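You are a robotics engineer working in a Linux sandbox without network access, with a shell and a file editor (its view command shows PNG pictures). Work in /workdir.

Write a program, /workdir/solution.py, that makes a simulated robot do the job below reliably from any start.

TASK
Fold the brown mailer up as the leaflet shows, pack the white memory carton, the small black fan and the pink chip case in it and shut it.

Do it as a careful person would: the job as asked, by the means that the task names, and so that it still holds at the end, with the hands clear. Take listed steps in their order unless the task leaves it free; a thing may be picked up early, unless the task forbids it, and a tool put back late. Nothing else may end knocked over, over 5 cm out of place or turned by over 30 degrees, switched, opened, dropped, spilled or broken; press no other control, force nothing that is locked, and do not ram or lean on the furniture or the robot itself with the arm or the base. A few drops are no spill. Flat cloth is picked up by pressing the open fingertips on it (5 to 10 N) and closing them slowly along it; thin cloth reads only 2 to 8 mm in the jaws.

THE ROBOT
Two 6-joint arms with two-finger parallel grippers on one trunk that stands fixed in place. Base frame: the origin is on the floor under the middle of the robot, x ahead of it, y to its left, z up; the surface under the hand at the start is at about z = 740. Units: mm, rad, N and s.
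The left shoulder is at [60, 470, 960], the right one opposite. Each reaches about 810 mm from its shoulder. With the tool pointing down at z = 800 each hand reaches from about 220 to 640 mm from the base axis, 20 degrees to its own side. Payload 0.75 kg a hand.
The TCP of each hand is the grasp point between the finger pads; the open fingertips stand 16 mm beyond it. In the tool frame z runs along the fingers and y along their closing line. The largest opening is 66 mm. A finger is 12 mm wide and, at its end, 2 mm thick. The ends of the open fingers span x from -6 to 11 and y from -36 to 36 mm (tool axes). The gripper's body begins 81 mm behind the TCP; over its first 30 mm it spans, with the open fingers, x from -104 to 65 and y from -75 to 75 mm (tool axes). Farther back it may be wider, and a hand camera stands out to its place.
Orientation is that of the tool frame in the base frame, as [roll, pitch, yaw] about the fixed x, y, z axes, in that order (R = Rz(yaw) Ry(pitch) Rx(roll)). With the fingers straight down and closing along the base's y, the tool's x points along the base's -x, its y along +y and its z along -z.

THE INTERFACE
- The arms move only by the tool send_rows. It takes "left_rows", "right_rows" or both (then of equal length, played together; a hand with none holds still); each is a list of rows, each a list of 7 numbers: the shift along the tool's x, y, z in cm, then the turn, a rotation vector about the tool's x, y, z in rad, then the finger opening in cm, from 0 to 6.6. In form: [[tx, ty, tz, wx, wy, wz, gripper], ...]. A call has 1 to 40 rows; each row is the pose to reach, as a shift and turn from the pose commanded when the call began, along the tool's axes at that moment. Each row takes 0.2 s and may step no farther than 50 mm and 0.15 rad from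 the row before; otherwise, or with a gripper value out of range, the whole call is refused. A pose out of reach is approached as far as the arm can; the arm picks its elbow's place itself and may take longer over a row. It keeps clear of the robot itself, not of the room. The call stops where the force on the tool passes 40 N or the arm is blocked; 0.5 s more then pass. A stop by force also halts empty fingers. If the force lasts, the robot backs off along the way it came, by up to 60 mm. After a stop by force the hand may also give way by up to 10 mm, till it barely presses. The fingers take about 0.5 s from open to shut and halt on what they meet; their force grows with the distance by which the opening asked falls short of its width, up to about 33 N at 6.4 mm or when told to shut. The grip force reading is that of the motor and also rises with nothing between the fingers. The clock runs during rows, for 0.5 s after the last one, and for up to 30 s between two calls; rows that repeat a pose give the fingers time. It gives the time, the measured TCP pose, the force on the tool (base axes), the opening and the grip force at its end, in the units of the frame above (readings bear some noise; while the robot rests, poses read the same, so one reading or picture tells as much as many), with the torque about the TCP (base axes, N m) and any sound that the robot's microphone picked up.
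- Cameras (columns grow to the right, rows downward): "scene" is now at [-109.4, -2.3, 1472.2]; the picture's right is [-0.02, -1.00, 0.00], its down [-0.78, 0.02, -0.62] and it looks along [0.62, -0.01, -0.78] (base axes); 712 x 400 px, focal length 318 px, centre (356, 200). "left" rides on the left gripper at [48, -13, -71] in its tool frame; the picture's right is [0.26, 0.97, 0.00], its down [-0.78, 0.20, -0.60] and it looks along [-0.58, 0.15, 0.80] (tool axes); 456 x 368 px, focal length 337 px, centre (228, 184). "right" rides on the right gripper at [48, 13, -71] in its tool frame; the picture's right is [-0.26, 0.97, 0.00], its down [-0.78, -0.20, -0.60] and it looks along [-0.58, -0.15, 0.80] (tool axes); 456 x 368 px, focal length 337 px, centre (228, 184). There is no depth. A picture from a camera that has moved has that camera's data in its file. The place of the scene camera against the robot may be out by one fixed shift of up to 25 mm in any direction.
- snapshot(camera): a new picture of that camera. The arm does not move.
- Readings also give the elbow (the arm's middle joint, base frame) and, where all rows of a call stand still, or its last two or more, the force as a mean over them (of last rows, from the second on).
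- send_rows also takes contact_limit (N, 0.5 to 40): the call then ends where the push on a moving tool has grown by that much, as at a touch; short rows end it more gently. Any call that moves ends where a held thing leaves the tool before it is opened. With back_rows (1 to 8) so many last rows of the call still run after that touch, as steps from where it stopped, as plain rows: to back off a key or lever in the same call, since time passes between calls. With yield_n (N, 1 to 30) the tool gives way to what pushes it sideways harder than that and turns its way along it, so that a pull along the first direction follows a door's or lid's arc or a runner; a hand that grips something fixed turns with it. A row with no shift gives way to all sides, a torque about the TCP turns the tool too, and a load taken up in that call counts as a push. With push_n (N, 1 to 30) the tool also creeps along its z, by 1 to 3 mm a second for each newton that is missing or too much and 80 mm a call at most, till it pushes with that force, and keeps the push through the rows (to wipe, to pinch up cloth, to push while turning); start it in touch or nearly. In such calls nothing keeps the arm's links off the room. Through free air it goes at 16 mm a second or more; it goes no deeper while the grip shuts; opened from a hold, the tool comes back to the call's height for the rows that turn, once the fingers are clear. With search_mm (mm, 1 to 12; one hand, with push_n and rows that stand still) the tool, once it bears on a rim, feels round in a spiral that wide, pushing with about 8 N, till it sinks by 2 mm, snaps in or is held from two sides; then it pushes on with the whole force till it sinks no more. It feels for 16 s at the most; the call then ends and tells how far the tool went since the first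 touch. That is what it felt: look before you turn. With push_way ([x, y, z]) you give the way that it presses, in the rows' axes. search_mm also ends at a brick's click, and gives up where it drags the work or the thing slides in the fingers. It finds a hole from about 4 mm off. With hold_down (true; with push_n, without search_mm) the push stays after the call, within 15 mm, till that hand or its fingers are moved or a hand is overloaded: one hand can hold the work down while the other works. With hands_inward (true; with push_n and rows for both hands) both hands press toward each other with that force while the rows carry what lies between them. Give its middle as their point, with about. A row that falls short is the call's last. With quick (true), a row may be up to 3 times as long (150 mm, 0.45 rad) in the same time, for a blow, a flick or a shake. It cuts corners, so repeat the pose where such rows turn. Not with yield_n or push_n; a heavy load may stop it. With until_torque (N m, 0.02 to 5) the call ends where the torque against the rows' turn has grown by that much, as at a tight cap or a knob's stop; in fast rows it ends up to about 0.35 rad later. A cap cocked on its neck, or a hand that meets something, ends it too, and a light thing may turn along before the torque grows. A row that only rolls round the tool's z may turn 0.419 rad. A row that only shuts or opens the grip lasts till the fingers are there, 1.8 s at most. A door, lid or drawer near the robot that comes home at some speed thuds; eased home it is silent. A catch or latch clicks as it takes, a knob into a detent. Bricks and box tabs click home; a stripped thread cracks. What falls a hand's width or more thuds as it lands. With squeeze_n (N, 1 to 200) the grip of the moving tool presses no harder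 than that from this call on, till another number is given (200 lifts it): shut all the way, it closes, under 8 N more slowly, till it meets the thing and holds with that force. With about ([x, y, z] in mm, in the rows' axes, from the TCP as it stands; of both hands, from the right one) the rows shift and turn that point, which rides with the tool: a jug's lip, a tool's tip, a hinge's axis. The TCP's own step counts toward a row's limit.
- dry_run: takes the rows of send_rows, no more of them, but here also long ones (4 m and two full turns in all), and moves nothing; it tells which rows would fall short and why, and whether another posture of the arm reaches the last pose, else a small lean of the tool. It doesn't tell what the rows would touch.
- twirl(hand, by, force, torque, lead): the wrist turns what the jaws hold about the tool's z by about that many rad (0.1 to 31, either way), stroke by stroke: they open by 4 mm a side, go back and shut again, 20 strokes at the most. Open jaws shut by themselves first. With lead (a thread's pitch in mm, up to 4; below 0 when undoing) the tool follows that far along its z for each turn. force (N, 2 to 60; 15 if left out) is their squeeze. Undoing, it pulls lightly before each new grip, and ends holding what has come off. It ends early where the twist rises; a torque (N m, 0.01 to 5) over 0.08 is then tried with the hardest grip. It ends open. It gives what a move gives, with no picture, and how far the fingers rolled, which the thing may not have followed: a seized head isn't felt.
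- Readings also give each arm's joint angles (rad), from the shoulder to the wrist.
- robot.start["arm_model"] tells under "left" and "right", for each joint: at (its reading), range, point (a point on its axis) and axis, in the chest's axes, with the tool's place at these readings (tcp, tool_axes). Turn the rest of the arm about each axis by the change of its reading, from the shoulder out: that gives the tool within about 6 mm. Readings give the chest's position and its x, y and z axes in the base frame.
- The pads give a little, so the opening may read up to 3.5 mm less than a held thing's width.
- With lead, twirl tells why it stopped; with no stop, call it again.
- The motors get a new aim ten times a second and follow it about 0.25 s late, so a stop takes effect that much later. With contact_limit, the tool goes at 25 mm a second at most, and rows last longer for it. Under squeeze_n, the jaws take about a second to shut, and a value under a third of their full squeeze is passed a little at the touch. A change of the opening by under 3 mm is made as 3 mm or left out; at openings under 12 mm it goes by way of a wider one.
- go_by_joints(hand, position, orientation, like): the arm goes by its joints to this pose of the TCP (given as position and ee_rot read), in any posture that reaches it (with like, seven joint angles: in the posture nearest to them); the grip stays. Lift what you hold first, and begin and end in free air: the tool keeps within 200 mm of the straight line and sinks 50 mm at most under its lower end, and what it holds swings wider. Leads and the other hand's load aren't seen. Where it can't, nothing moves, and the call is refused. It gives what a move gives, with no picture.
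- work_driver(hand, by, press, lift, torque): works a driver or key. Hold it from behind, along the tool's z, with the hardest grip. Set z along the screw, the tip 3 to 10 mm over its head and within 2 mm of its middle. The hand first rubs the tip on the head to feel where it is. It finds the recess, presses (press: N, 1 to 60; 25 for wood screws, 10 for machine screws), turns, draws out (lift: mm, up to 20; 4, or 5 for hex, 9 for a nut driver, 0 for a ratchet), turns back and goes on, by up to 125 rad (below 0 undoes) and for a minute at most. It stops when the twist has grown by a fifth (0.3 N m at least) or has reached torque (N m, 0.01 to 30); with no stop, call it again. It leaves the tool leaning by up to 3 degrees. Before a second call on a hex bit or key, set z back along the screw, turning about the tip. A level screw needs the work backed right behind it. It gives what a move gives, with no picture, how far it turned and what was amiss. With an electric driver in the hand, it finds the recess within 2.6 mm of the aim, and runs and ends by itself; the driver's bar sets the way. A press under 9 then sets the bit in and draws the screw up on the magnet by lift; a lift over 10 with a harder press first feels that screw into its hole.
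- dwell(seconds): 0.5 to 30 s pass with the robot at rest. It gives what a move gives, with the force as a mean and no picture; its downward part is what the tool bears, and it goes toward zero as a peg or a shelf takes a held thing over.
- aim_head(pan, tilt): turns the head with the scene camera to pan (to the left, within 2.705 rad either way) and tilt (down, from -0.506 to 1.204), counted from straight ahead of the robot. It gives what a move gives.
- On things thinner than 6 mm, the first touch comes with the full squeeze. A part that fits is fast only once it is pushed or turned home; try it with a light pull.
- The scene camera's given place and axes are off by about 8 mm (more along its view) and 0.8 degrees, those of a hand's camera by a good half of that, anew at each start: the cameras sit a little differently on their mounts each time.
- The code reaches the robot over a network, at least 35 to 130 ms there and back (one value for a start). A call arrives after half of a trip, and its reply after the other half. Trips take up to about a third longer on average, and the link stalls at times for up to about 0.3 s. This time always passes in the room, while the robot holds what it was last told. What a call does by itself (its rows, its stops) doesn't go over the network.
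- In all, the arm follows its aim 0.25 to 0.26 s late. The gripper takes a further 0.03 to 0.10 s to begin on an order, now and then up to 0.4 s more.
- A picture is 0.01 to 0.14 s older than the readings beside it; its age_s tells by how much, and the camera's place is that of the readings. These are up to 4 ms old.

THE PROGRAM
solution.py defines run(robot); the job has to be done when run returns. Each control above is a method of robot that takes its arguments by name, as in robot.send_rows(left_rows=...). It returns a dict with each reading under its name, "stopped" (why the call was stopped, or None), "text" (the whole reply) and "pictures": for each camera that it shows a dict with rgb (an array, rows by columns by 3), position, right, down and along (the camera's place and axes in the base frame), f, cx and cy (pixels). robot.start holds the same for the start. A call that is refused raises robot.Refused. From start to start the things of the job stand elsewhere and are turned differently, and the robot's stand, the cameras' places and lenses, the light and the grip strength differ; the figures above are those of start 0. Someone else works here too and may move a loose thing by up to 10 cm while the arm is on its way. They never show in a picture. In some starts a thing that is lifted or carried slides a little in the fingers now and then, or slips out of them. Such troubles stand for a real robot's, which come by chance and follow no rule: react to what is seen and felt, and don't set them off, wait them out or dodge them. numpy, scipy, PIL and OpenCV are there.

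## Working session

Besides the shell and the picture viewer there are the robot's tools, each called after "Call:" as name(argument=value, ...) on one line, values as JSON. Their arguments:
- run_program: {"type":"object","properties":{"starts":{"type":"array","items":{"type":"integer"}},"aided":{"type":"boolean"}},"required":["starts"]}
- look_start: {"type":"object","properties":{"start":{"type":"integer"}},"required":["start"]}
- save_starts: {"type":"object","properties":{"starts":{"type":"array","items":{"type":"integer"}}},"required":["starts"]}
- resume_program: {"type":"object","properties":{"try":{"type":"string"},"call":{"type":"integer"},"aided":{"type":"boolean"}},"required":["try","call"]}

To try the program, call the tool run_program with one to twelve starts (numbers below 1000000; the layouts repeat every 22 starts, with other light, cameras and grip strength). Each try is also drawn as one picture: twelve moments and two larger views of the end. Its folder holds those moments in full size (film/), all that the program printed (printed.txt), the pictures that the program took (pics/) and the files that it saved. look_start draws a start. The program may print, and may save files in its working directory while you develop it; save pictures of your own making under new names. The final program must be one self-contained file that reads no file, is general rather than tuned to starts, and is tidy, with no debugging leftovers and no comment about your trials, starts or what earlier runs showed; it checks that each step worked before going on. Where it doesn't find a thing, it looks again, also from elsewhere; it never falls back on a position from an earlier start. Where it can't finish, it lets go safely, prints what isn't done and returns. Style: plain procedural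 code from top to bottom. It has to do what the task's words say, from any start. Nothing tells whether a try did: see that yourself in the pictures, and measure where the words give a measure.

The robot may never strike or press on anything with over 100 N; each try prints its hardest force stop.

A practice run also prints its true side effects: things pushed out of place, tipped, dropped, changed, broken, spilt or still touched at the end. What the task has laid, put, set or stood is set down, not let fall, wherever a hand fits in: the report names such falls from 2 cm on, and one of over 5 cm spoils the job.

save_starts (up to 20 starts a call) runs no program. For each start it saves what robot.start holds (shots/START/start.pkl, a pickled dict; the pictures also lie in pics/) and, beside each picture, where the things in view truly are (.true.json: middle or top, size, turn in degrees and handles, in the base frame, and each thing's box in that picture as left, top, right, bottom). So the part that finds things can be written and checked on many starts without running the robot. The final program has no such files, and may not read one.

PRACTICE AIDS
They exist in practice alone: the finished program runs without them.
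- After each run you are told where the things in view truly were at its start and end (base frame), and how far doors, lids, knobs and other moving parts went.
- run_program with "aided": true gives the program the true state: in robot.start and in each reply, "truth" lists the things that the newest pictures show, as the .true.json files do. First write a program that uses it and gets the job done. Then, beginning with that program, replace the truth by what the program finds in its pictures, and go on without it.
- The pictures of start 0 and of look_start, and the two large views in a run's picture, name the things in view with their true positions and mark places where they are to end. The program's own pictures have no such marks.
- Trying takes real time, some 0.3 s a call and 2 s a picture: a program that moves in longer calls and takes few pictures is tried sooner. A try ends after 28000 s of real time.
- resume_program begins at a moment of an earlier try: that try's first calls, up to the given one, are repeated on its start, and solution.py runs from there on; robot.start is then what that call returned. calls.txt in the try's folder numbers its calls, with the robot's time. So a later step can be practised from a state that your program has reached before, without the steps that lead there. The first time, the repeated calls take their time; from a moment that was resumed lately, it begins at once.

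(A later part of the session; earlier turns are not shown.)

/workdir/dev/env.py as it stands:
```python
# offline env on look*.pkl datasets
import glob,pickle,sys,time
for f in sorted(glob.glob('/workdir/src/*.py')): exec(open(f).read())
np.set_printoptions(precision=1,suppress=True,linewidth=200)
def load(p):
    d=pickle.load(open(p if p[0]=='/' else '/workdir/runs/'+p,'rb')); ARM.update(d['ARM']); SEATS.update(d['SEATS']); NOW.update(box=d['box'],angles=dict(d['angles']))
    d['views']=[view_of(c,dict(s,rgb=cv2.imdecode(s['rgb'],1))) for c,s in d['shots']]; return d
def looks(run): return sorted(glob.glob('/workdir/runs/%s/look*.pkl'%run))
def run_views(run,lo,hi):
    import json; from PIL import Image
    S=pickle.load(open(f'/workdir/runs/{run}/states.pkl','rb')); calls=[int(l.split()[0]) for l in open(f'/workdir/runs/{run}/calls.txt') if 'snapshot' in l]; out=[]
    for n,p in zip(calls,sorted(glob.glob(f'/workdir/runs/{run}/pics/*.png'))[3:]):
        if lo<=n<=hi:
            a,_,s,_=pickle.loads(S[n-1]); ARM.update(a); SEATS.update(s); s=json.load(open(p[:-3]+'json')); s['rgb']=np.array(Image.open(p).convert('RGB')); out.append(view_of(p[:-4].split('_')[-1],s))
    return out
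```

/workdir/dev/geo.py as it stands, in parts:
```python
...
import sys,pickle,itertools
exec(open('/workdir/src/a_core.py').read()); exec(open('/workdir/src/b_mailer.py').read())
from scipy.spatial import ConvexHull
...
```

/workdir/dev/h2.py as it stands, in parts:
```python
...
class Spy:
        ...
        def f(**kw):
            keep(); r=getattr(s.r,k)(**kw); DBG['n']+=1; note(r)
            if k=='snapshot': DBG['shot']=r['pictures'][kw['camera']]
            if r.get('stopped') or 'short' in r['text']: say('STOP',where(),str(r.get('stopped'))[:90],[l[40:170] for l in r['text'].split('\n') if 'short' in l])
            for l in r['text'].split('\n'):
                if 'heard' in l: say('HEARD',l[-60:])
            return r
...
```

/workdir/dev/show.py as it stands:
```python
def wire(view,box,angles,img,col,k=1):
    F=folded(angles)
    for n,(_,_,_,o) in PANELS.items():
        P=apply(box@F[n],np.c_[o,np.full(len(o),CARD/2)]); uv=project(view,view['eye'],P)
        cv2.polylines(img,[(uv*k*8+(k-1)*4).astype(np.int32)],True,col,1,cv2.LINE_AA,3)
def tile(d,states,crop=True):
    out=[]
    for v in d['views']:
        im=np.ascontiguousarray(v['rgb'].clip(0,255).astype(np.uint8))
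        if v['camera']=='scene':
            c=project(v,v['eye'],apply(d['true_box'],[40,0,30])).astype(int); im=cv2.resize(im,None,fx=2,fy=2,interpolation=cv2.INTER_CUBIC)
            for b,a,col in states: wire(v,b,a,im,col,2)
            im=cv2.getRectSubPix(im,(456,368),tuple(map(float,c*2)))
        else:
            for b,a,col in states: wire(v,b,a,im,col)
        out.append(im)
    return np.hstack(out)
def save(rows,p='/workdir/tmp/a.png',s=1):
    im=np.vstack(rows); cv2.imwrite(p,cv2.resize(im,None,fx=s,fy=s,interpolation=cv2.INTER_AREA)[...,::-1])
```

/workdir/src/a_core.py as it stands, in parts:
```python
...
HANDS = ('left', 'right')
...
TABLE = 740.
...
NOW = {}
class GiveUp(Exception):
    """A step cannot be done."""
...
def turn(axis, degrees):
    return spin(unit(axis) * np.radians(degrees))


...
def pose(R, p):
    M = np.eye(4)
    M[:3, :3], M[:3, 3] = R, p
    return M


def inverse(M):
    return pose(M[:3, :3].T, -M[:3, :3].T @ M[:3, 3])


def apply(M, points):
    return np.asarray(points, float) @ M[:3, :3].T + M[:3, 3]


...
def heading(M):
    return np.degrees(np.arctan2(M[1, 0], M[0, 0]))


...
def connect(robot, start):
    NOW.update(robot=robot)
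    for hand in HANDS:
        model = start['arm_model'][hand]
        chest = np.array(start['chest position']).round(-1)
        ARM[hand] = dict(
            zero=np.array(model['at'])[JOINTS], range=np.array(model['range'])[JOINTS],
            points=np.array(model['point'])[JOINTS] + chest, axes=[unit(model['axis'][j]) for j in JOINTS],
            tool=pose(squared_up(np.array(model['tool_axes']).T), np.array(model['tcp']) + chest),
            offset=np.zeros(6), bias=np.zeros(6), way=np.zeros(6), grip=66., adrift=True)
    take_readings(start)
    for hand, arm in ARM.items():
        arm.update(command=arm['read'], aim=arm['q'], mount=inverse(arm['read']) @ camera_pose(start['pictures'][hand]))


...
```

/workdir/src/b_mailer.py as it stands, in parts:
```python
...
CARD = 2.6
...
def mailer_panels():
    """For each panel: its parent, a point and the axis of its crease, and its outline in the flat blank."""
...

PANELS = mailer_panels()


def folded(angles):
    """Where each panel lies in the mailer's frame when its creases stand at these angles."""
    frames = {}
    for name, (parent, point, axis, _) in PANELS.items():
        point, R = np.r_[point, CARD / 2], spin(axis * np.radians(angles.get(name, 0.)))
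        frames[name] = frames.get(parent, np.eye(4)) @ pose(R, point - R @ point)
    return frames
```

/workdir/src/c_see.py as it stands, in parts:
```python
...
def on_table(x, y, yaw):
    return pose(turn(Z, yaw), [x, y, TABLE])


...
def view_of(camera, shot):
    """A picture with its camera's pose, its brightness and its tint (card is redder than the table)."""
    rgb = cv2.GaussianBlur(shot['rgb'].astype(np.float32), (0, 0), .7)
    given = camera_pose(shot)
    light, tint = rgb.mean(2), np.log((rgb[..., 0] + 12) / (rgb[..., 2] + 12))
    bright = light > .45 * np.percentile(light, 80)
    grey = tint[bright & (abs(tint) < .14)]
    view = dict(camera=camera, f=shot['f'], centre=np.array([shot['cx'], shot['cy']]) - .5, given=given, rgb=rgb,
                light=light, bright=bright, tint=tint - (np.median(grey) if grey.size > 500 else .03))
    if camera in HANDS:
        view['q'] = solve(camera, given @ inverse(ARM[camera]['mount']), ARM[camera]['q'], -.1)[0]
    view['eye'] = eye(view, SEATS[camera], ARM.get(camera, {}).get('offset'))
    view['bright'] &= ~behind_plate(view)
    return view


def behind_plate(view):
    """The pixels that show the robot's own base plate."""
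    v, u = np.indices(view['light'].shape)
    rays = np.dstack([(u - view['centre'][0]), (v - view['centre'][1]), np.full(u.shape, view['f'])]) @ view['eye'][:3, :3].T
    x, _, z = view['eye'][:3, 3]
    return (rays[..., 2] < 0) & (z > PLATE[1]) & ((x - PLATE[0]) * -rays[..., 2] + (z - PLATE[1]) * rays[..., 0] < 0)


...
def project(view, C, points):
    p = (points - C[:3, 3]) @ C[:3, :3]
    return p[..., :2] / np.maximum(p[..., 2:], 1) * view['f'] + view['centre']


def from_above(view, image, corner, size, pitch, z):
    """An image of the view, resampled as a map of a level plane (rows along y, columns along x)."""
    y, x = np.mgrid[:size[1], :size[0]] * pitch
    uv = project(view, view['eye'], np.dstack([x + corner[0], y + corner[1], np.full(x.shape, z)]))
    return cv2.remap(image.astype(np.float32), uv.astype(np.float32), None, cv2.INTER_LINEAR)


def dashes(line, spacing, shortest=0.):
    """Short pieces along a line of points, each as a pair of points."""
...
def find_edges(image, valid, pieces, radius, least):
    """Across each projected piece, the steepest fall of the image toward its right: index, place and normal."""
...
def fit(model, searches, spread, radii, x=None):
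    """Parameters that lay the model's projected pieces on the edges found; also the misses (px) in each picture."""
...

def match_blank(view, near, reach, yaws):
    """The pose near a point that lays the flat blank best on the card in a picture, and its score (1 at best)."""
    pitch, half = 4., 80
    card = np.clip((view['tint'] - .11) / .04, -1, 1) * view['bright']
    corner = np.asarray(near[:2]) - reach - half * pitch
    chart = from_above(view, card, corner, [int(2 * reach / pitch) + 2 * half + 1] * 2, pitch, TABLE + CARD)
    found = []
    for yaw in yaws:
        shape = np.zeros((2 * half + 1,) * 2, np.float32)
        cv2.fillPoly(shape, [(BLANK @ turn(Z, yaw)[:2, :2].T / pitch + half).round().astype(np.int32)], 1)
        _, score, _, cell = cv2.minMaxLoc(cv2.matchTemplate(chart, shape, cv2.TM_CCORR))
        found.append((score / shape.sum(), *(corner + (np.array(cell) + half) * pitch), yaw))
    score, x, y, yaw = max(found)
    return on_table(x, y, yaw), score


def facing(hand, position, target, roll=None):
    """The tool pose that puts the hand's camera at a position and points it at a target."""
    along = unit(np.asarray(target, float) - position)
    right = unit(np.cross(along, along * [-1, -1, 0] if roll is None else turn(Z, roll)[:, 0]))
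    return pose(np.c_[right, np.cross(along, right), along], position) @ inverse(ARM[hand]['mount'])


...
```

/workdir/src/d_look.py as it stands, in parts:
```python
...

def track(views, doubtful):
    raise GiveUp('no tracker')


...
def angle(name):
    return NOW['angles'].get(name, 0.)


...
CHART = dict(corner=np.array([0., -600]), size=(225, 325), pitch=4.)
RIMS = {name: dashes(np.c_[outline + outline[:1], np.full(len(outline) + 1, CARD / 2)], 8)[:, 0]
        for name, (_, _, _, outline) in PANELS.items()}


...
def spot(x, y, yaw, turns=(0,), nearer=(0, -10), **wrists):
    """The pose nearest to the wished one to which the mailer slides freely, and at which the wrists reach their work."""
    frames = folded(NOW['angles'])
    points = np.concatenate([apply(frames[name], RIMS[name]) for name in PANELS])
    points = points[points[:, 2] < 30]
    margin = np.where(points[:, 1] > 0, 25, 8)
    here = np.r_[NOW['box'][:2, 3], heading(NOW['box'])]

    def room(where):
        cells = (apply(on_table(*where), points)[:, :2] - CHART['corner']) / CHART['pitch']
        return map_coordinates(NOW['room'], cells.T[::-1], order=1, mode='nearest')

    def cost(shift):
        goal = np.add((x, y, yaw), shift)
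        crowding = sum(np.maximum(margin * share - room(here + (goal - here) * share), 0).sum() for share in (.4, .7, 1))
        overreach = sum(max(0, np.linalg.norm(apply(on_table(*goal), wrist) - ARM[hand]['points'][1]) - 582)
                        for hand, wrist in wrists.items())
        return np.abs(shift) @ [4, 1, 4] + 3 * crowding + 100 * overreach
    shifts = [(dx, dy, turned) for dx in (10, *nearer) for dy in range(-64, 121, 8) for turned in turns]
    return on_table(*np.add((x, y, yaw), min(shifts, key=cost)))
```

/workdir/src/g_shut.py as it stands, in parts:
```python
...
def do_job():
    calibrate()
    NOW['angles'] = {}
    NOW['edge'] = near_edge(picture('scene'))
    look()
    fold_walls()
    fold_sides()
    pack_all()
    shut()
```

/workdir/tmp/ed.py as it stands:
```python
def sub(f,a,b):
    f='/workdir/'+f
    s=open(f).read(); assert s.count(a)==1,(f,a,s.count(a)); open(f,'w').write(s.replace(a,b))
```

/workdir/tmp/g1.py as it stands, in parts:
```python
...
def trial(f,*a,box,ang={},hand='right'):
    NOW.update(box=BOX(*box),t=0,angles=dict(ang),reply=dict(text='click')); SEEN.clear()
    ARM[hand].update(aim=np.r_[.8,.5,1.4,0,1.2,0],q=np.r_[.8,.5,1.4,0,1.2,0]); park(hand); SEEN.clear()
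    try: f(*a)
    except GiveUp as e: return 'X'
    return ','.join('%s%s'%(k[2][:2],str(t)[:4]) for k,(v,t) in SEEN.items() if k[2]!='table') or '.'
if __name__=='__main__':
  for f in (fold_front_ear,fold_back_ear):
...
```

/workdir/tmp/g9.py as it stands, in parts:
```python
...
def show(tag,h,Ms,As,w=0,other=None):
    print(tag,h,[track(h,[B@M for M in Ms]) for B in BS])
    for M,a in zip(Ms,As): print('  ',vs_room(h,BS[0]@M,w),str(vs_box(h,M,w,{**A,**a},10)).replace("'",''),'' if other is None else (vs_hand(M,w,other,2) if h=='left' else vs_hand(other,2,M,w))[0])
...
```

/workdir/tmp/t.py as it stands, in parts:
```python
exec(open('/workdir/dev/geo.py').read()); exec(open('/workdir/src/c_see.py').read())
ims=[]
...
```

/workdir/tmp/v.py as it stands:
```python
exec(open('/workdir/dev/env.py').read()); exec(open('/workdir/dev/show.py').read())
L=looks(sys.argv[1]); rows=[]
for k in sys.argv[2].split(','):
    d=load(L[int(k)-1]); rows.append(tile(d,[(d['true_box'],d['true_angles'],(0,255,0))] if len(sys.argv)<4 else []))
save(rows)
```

View /workdir/tmp/a.png

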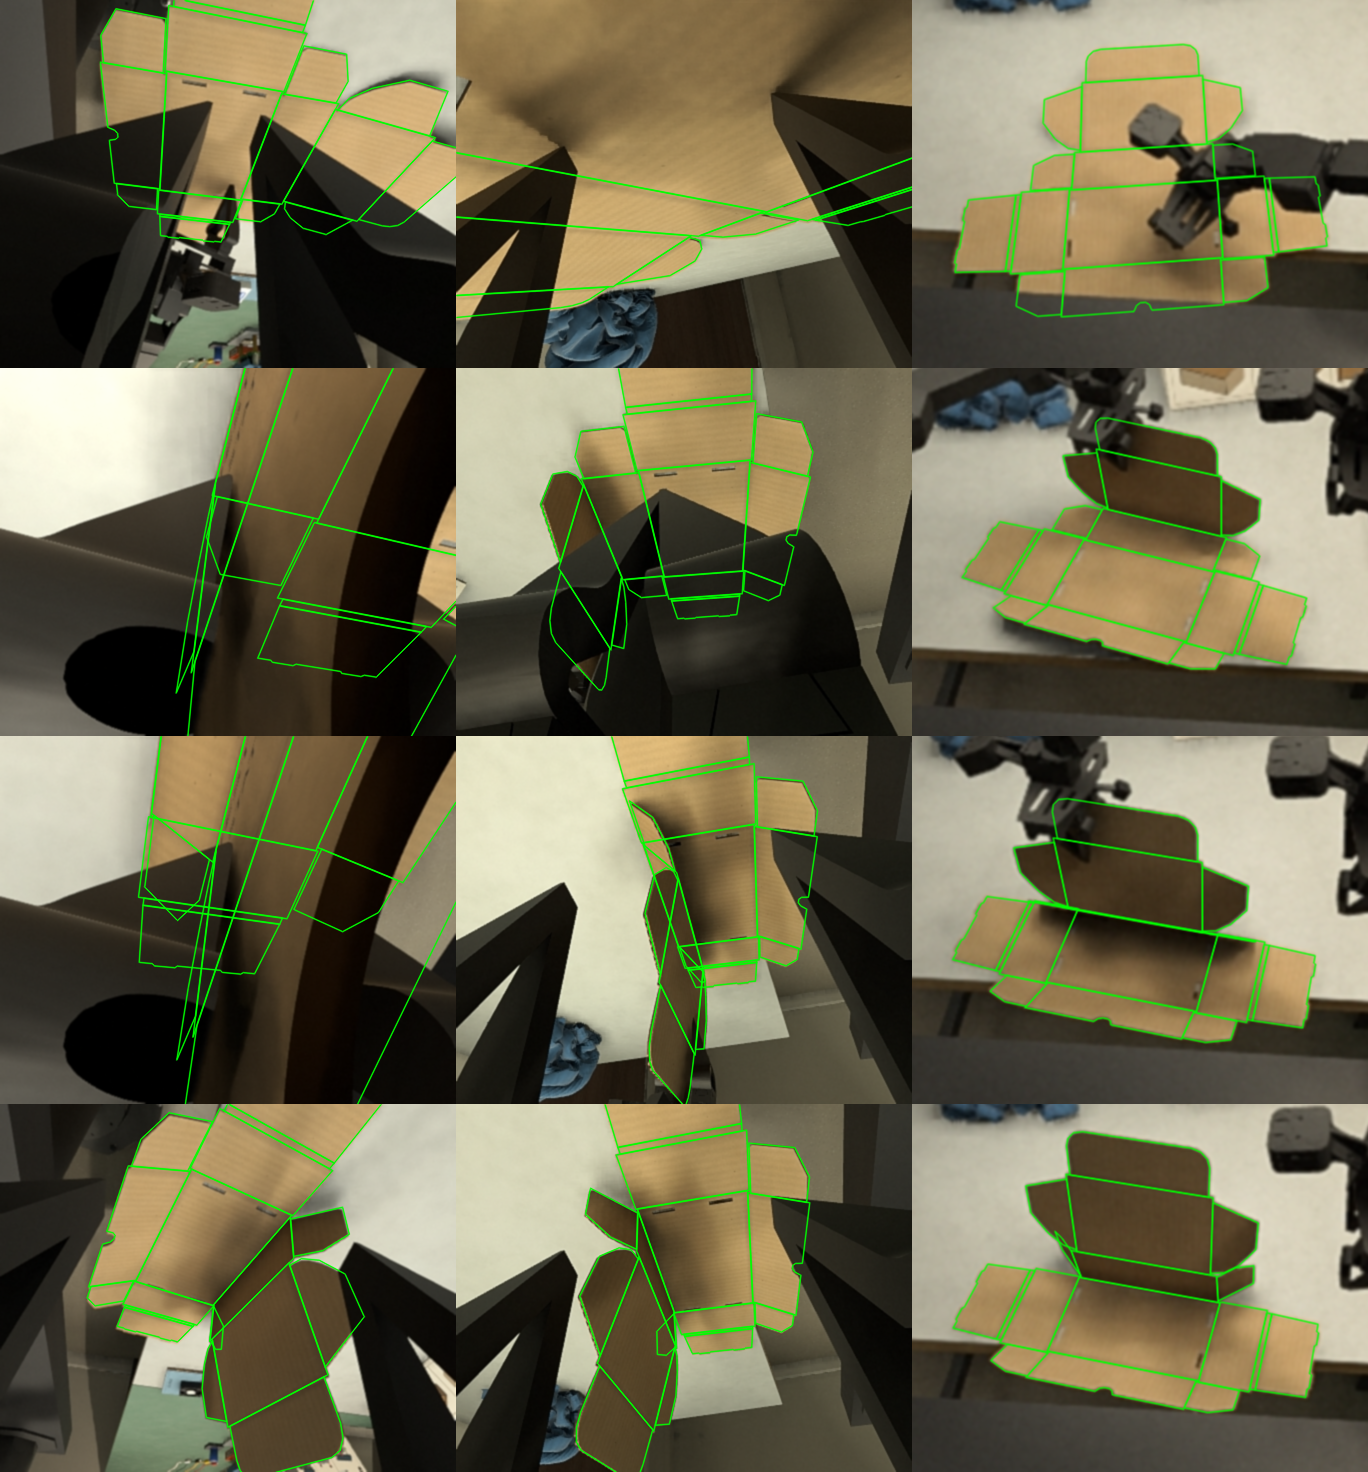

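```bash
cd /workdir; python3 tmp/v.py 068_start14 14,16,31,35 x; cp tmp/a.png tmp/b.png; python3 tmp/v.py 068_start0 13,15,32,33 x
```

```text
(no output)
```

View /workdir/tmp/b.png

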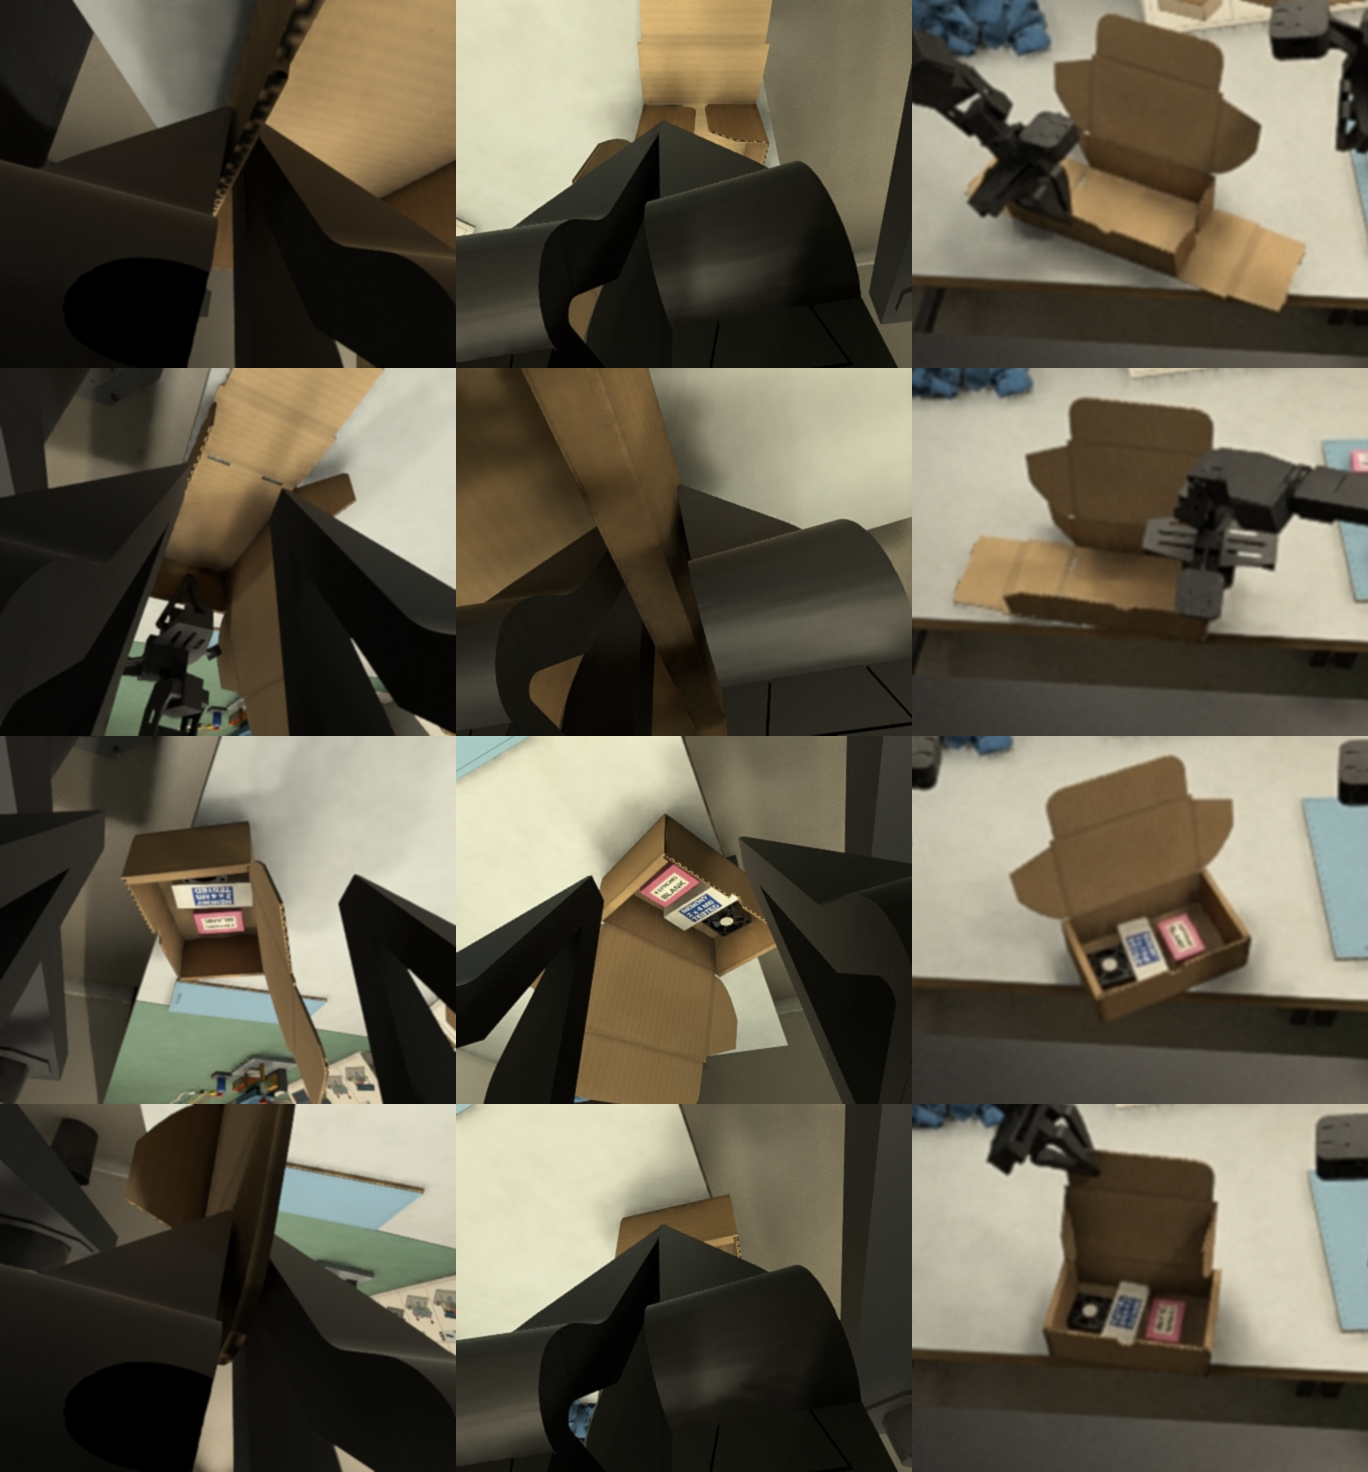

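View /workdir/tmp/a.png

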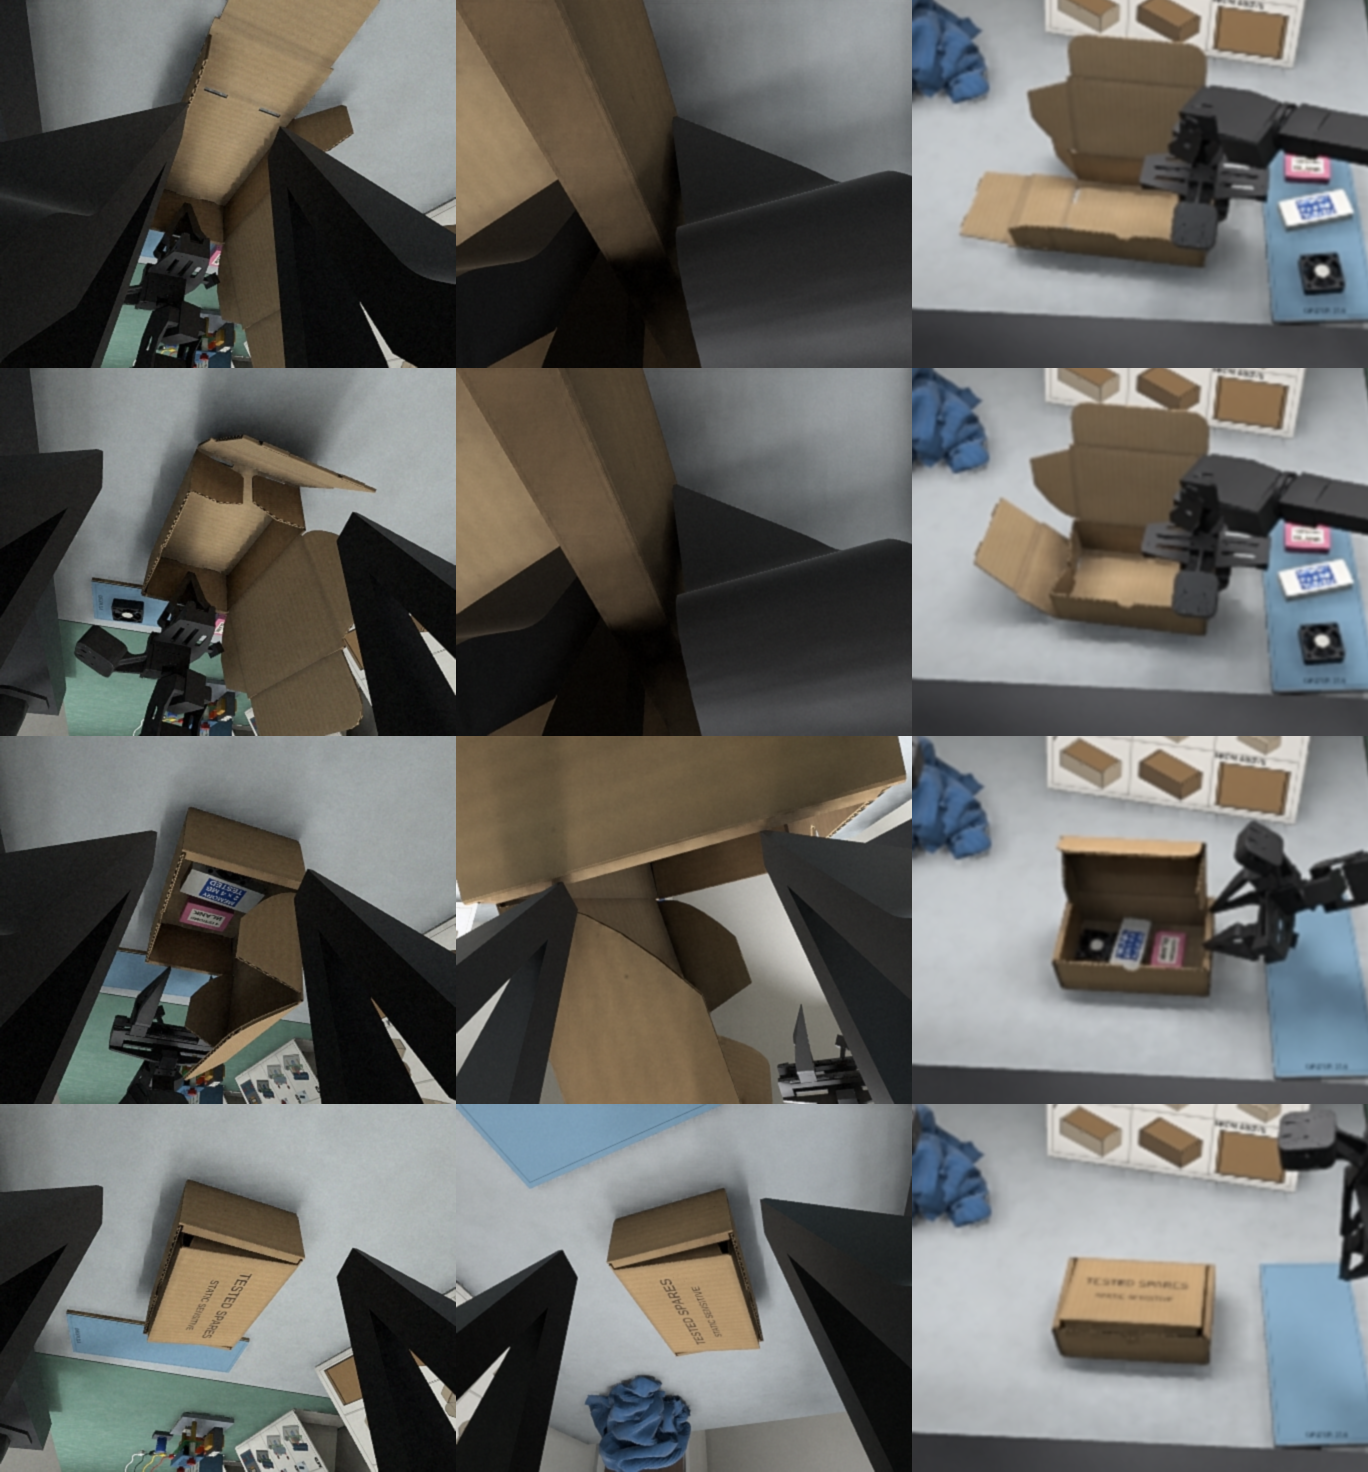

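```bash
cd /workdir; cat > tmp/v2.py <<'E'
exec(open('/workdir/dev/env.py').read()); exec(open('/workdir/dev/show.py').read())
rows=[]
for run,k in (('068_start14',10),('068_start0',14),('068_start12',9),('068_start6',28),('067_start19',8),('068_start3',14)):
    d=load(looks(run)[k]); r=[]
    for v in d['views'][1:]:
        L=v['light']/np.percentile(v['light'],80); t=v['tint']
        a=np.dstack([np.clip((t-.0)/.6,0,1)*255,np.clip(L,0,1)*120,np.clip(-t/.3,0,1)*255]).astype(np.uint8)
        im=v['rgb'].astype(np.uint8)
        if v['camera']=='scene':
            c=tuple(map(float,project(v,v['eye'],apply(d['true_box'],[40,0,30])))); f=lambda x:cv2.resize(cv2.getRectSubPix(np.ascontiguousarray(x),(285,230),c),(342,276))
        else: f=lambda x:cv2.resize(x,(342,276))
        r+=[f(im),f(a)]
    rows.append(np.hstack(r))
save(rows)
E
python3 tmp/v2.py
```

```text
(no output)
```

View /workdir/tmp/a.png

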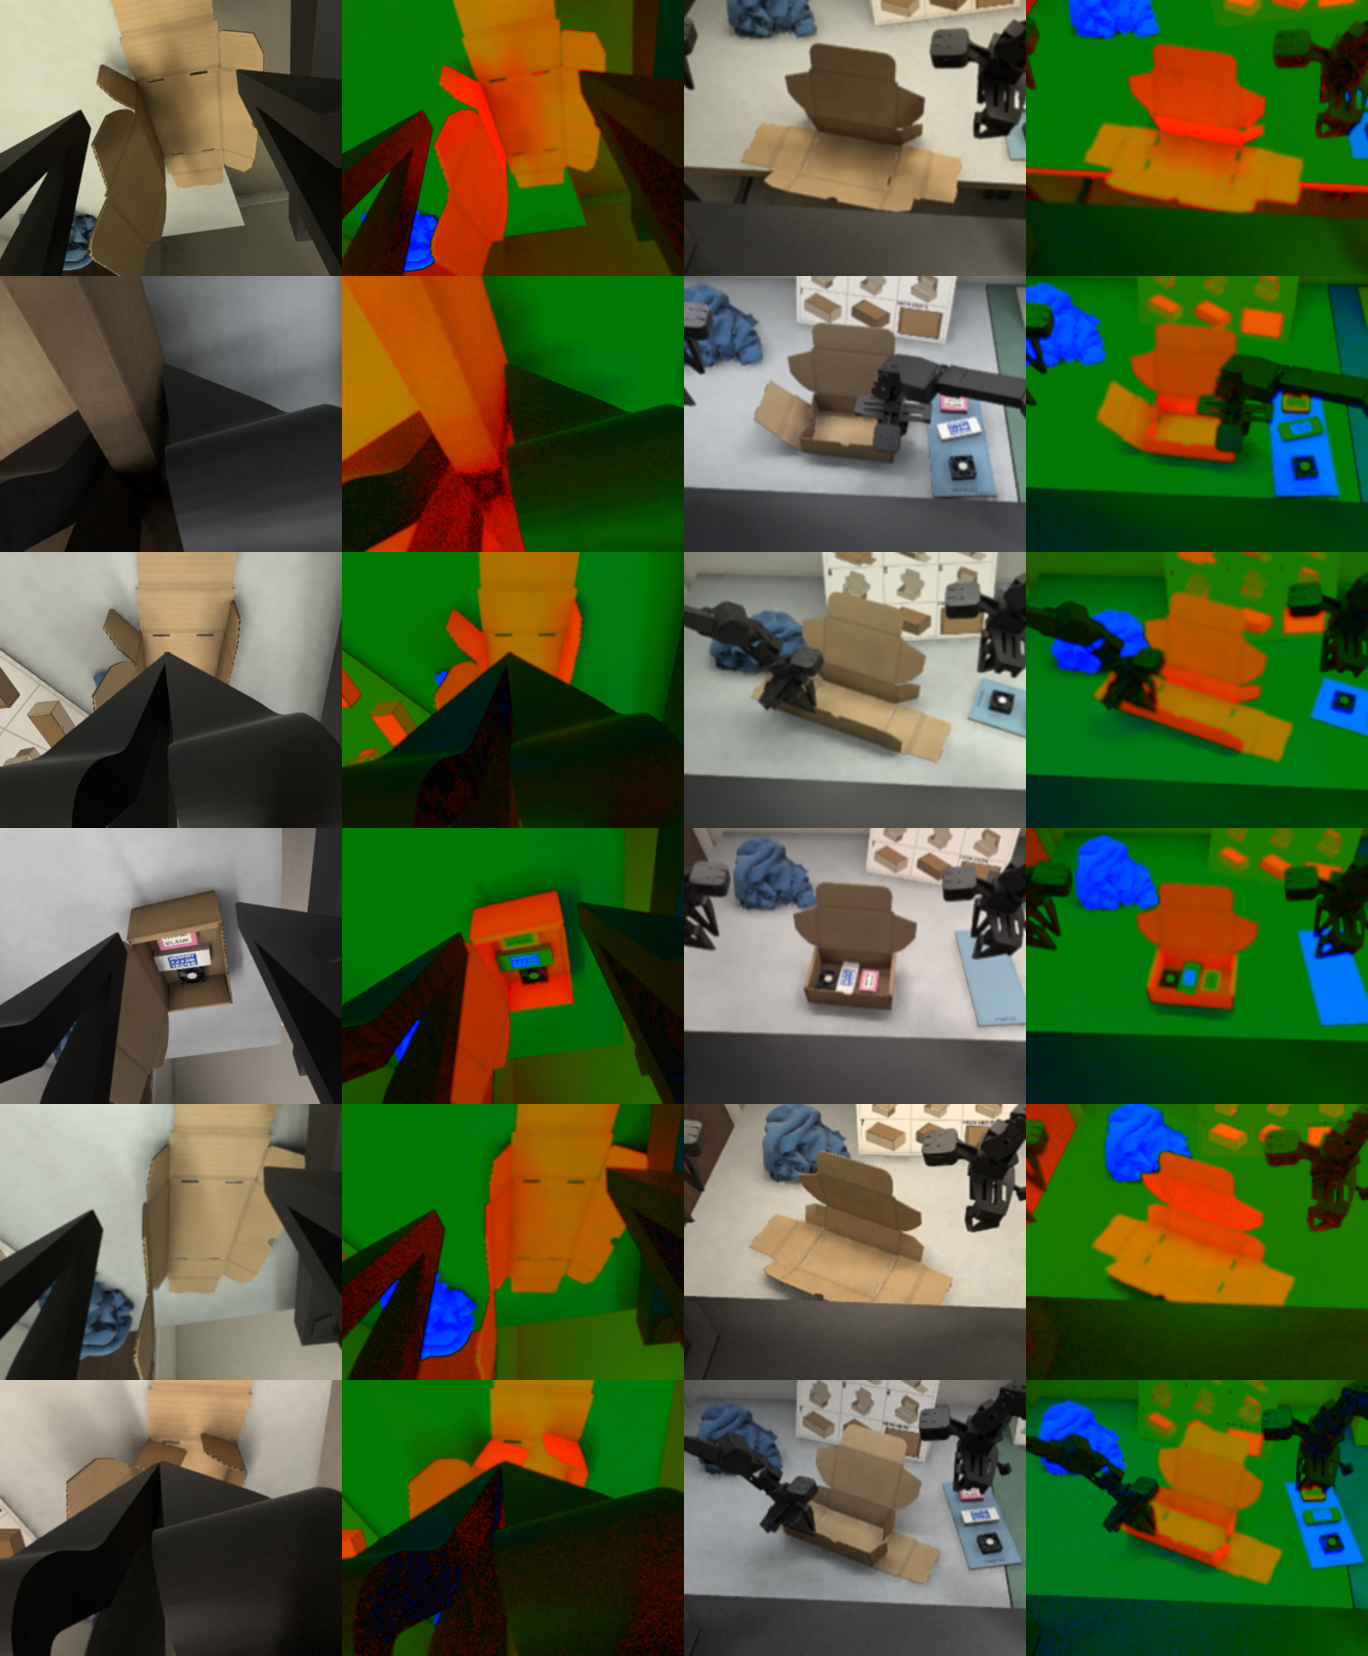

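```bash
cd /workdir; cp -r src tmp/src_1925; python3 - <<'E'
exec(open('/workdir/tmp/ed.py').read())
sub('src/b_mailer.py',"PANELS = mailer_panels()\n","PANELS = mailer_panels()\nOUTLINES = {name: np.c_[outline, np.full(len(outline), CARD / 2)] for name, (_, _, _, outline) in PANELS.items()}\n")
sub('src/c_see.py',"""    view['bright'] &= ~behind_plate(view)
    return view""","""    seen = ~behind_plate(view) & (light > .3 * dim)
    card = np.clip((view['tint'] - np.interp(light, [0, 230], [.27, .11])) / .04, -1, 1)
    view.update(bright=bright & seen, card=card * seen * (bright | (card > 0) | (view['tint'] < -.18)))
    return view""")
sub('src/c_see.py',"    bright = light > .45 * np.percentile(light, 80)\n","    dim = .45 * np.percentile(light, 80)\n    bright = light > dim\n")
s=open('/workdir/src/c_see.py').read()
a=s.index('def match_blank'); b=s.index('def facing')
s=s[:a]+'''def match_mailer(view, near, reach, yaws):
    """The pose near a point that lays the mailer's shape best on the card in a picture, and its score (1 at best)."""
    pitch, half = 4., 85
    corner = np.asarray(near[:2]) - reach - half * pitch
    chart = from_above(view, view['card'], corner, [int(2 * reach / pitch) + 2 * half + 1] * 2, pitch, TABLE + CARD / 2)
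    camera, found = view['eye'][:3, 3], []
    for yaw in yaws:
        shape = np.zeros((2 * half + 1,) * 2, np.float32)
        for name, frame in folded(NOW['angles']).items():
            rays = apply(on_table(near[0], near[1], yaw) @ frame, OUTLINES[name]) - camera
            shadow = camera + rays * (TABLE + CARD / 2 - camera[2]) / np.minimum(rays[:, 2:], -50)
            cv2.fillPoly(shape, [((shadow[:, :2] - near[:2]) / pitch + half).round().astype(np.int32)], 1)
        _, score, _, cell = cv2.minMaxLoc(cv2.matchTemplate(chart, shape, cv2.TM_CCORR))
        found.append((score / shape.sum(), *(corner + (np.array(cell) + half) * pitch), yaw))
    score, x, y, yaw = max(found)
    return on_table(x, y, yaw), score


'''+s[b:]
s=s.replace('match_blank','match_mailer')
open('/workdir/src/c_see.py','w').write(s)
sub('src/a_core.py',"NOW.update(robot=robot)","NOW.update(robot=robot, angles={})")
sub('src/g_shut.py',"    NOW['angles'] = {}\n","")
sub('src/d_look.py','''def track(views, doubtful):
    raise GiveUp('no tracker')
''','''CREASES = list(PANELS)[1:]
RIMS = {name: dashes(np.r_[outline, outline[:1]], 6) for name, outline in OUTLINES.items()}


def drawn(view, box, angles):
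    """For each pixel, the number of the panel that shows there, or 0."""
    labels = np.zeros(view['light'].shape, np.uint8)
    shapes = [apply(box @ frame, OUTLINES[name]) for name, frame in folded(angles).items()]
    depths = [np.linalg.norm(shape.mean(0) - view['eye'][:3, 3]) + 20 * ('ear' in name) for name, shape in zip(PANELS, shapes)]
    for number in np.argsort(depths)[::-1]:
        cv2.fillPoly(labels, [(8 * project(view, view['eye'], shapes[number])).astype(np.int32)], int(number) + 1, shift=3)
    return labels


def agreement(views, box, angles):
    """The area (mm2) of card that a shape covers, less what it covers of the table and of unevenly lit card."""
    total = 0
    for view in views:
        labels = drawn(view, box, angles)
        shown = labels > 0
        labels, card, shade = labels[shown], view['card'][shown], np.log(view['light'][shown] + 5)
        weight = np.maximum(card, 0)
        means = np.bincount(labels, shade * weight) / (np.bincount(labels, weight) + 1e-9)
        pixel = np.linalg.norm((view['eye'] - box)[:3, 3]) / view['f']
        total += (card - weight * np.minimum(1.5 * abs(shade - means[labels]), .8)).sum() * pixel ** 2
    return total


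def scan_creases(views, box, angles, names, turns):
    """Try each of these creases at other angles, keeping the best."""
    for name in sorted(names, key=CREASES.index):
        trials = [{**angles, name: angles.get(name, 0) + turned} for turned in turns]
        if name == 'back':
            trials += [{**trial, 'lid': angles.get('lid', 0) - turned} for trial, turned in zip(trials, turns)]
        angles = max(trials, key=lambda trial: agreement(views, box, trial) - 4 * abs(trial[name] - angle(name)))
    return angles


def silhouette(view, box, angles):
    """The pieces of each panel's rim that show against the background, all running the same way round."""
    labels, rims = drawn(view, box, angles), {}
    for number, (name, frame) in enumerate(folded(angles).items(), 1):
        C = inverse(box @ frame) @ view['eye']
        pieces = np.r_[RIMS[name], RIMS[name][:, ::-1]]
        uv = project(view, C, pieces)
        normal = (uv[:, 1] - uv[:, 0])[:, ::-1] * [-1, 1]
        normal /= np.linalg.norm(normal, axis=1)[:, None] + 1e-9
        inside, outside = (map_coordinates(labels, (uv[:, 0] + k * normal).T[::-1], order=0, cval=99) for k in (-1.5, 2.5))
        outward = np.sign(((project(view, C, pieces + Z) - uv)[:, 0] * normal).sum(1))
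        rims[name] = (pieces + outward[:, None, None] * Z * CARD / 2)[(inside == number) & (outside == 0)]
    return rims


def fit_mailer(views, box, angles, doubtful, radii):
    """Lay the mailer's silhouette on the card's edges, by its pose and all its creases."""
    def unpack(x):
        return box @ pose(turn(Z, x[2]), [x[0], x[1], 0]), {name: angles.get(name, 0) + a for name, a in zip(CREASES, x[3:])}

    def model(x):
        moved, bent = unpack(x)
        frames = folded(bent)
        return [project(view, inverse(moved) @ view['eye'], np.concatenate([apply(frames[name], rim[name]) for name in PANELS]))
                for view, rim in zip(views, rims)]

    def search(view):
        warmth = view['tint'] * view['light']
        return lambda pieces, radius: find_edges(warmth, abs(view['card']), pieces, radius * (1 + (view['camera'] in HANDS)), 8)
    rims = [silhouette(view, box, angles) for view in views]
    spread = np.r_[20, 20, 6, [6 if name in doubtful else 1.5 for name in CREASES]]
    return unpack(fit(model, [*map(search, views)], spread, radii)[0])


def misfit(views, box, angles):
    """The area (mm2) that shows as table well within the mailer's outline, or as card just outside it."""
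    total = 0
    for view in views:
        pixel = np.linalg.norm((view['eye'] - box)[:3, 3]) / view['f']
        shape = (drawn(view, box, angles) > 0).astype(np.uint8)
        within, beyond = (cv2.distanceTransform(mask, cv2.DIST_L2, 3) * pixel for mask in (shape, 1 - shape))
        total += ((view['card'] < -.5) & (within > 5) & (within < 14)).sum() * pixel ** 2
    return total / len(views)


def track(views, doubtful):
    """Find the mailer's pose and creases in the pictures; False if they do not fit."""
    box, angles = NOW['box'], NOW['angles']
    for reach, turned in ((32, 9), (128, 36)):
        found = match_mailer(views[-1], box[:3, 3], reach, heading(box) + np.arange(-turned, turned + 1, 3))[0]
        box = max((box, found), key=lambda box: agreement(views, box, angles))
        box, angles = fit_mailer(views, box, angles, doubtful, (8, 5))
        angles = scan_creases(views, box, angles, doubtful, range(-90, 91, 6))
        box, angles = fit_mailer(views, box, angles, doubtful, (5, 3))
        angles = scan_creases(views, box, angles, doubtful, range(-6, 7, 2))
        box, angles = fit_mailer(views, box, angles, doubtful, (3, 2))
        if misfit(views, box, angles) < 300:
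            NOW.update(box=box, angles=angles)
            return True
    return False
''')
sub('src/d_look.py','''RIMS = {name: dashes(np.c_[outline + outline[:1], np.full(len(outline) + 1, CARD / 2)], 8)[:, 0]
        for name, (_, _, _, outline) in PANELS.items()}
''','')
sub('src/d_look.py',"apply(frames[name], RIMS[name]) for name in PANELS])\n    points","apply(frames[name], RIMS[name][:, 0]) for name in PANELS])\n    points")
E
cat > dev/tt.py <<'E'
exec(open('/workdir/dev/env.py').read()); exec(open('/workdir/dev/show.py').read())
import os
def short(n):
    w=n.split(); return {'front':'fw','back':'bw','lid':'lid','tuck':'tk'}.get(n) or w[0][0].upper()+w[1][0]
def usable(d):
    return [v for v in d['views'] if v['camera']=='scene' or v['eye'][2,3]>1020 and abs(v['eye'][1,3]-d['box'][1,3])>240]
def test(p,show=None):
    d=load(p)
    if d['kind']!='look': return
    V=usable(d); t=time.time(); m0=misfit(V,d['true_box'],d['true_angles']); ok=track(V,d['doubtful']); t=time.time()-t
    E=inverse(d['true_box'])@NOW['box']; err={short(n):angle(n)-a for n,a in d['true_angles'].items()}
    err['abs']=err.get('bw',0)+err.get('lid',0)
    if show is not None: show.append(tile(d,[(d['true_box'],d['true_angles'],(0,255,0)),(NOW['box'],NOW['angles'],(255,0,0))]))
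    return (p.split('/')[-2][2:].replace('start','')+':'+p[-6:-4],ok,E[0,3],E[1,3],heading(E),misfit(V,NOW['box'],NOW['angles']),m0,t,' '.join('%s%+.0f'%kv for kv in err.items() if abs(kv[1])>3),len(V),d['tilt'])
if __name__=='__main__':
    cv2.setNumThreads(1)
    if sys.argv[1]=='show':
        rows=[]
        for a in sys.argv[2:]:
            r,k=a.split(':'); print(test('/workdir/runs/0%s/look0%s.pkl'%(r.replace('_','_start'),k),rows))
        save(rows)
    else:
        from multiprocessing import Pool
        P=[p for r in sys.argv[1:] for p in looks(r)]
        R=[r for r in Pool(2).map(test,P,1) if r]
        for r in R:
            if os.environ.get('ALL') or not r[1] or np.hypot(r[2],r[3])>2.5 or abs(r[4])>1 or r[8]: print('%s %s %.1f %.1f %.1f m%.0f/%.0f %.1fs %s v%d t%s'%r)
        A=np.array([r[2:8] for r in R]); print(len(R),'mean',A.mean(0),'sd',A.std(0),'max',abs(A).max(0))
E
export OMP_NUM_THREADS=1 OPENBLAS_NUM_THREADS=1; time ALL=1 python3 dev/tt.py 068_start14
```

```text
8_14:01 True 0.3 -0.1 -0.0 m0/0 0.9s fw+4 v3 t0
8_14:02 True -0.2 -0.2 0.2 m2/2 1.1s fw+4 v3 t0
8_14:03 True 1.1 -1.3 0.2 m106/116 1.2s  v2 t0
8_14:04 True 0.6 0.6 -0.1 m0/0 1.7s  v3 t0
8_14:05 True -0.2 -0.8 0.4 m2/2 2.3s fw+3 v3 t0
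8_14:06 True 0.7 -1.6 0.2 m95/108 2.6s  v2 t0
8_14:07 True 0.1 0.3 -0.4 m168/167 1.5s  v2 t0
8_14:08 True -0.2 0.4 -0.0 m161/155 1.4s  v2 t0
8_14:09 True 0.6 1.2 0.2 m216/222 1.3s fw+3 v2 t0
8_14:10 True 0.1 0.7 0.1 m149/180 1.4s fw+4 v2 t0
8_14:11 True 0.3 -0.1 0.1 m0/0 2.4s fw+3 Lb-3 v3 t0
8_14:12 True 0.2 0.1 -0.1 m7/4 1.2s fw+4 v3 t0
8_14:13 True 0.7 0.2 -0.7 m7/63 0.8s  v2 t0
8_14:14 True 0.8 0.1 -0.1 m10/18 1.0s  v2 t0
8_14:15 False -1.2 2.0 0.8 m784/489 1.9s  v2 t0
8_14:16 False 1.6 4.1 -0.2 m1402/773 2.8s  v2 t0
8_14:17 False 0.2 -2.0 -0.0 m753/815 1.8s Lf-12 Lb-6 v2 t0
8_14:18 False 0.7 3.1 -0.0 m1491/762 1.7s  v2 t0
8_14:19 True -0.5 -1.2 0.1 m0/0 1.8s  v3 t0
8_14:31 True 0.7 0.3 -0.2 m0/0 0.8s  v3 t0
8_14:32 True -2.2 -0.8 0.7 m0/0 0.8s  v3 t0
8_14:33 True -1.0 -1.3 0.5 m14/0 0.8s  v2 t0
8_14:34 True -2.1 0.3 0.2 m0/0 1.0s  v3 t0
8_14:35 True -0.2 0.6 -0.0 m0/0 0.8s Rw-3 v2 t0
8_14:36 True -0.6 0.2 -0.6 m32/57 0.8s tk-5 v2 t0
8_14:37 True 0.5 -0.9 0.3 m4/0 1.0s  v2 t0
8_14:38 True -0.2 -1.4 0.1 m0/0 1.4s tk+7 v3 t0
27 mean [  0.    0.1   0.1 200.1 145.6   1.4] sd [  0.9   1.3   0.3 405.2 249.1   0.6] max [   2.2    4.1    0.8 1491.   814.8    2.8]
real	0m21.937s
user	0m34.355s
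sys	0m0.517s
```

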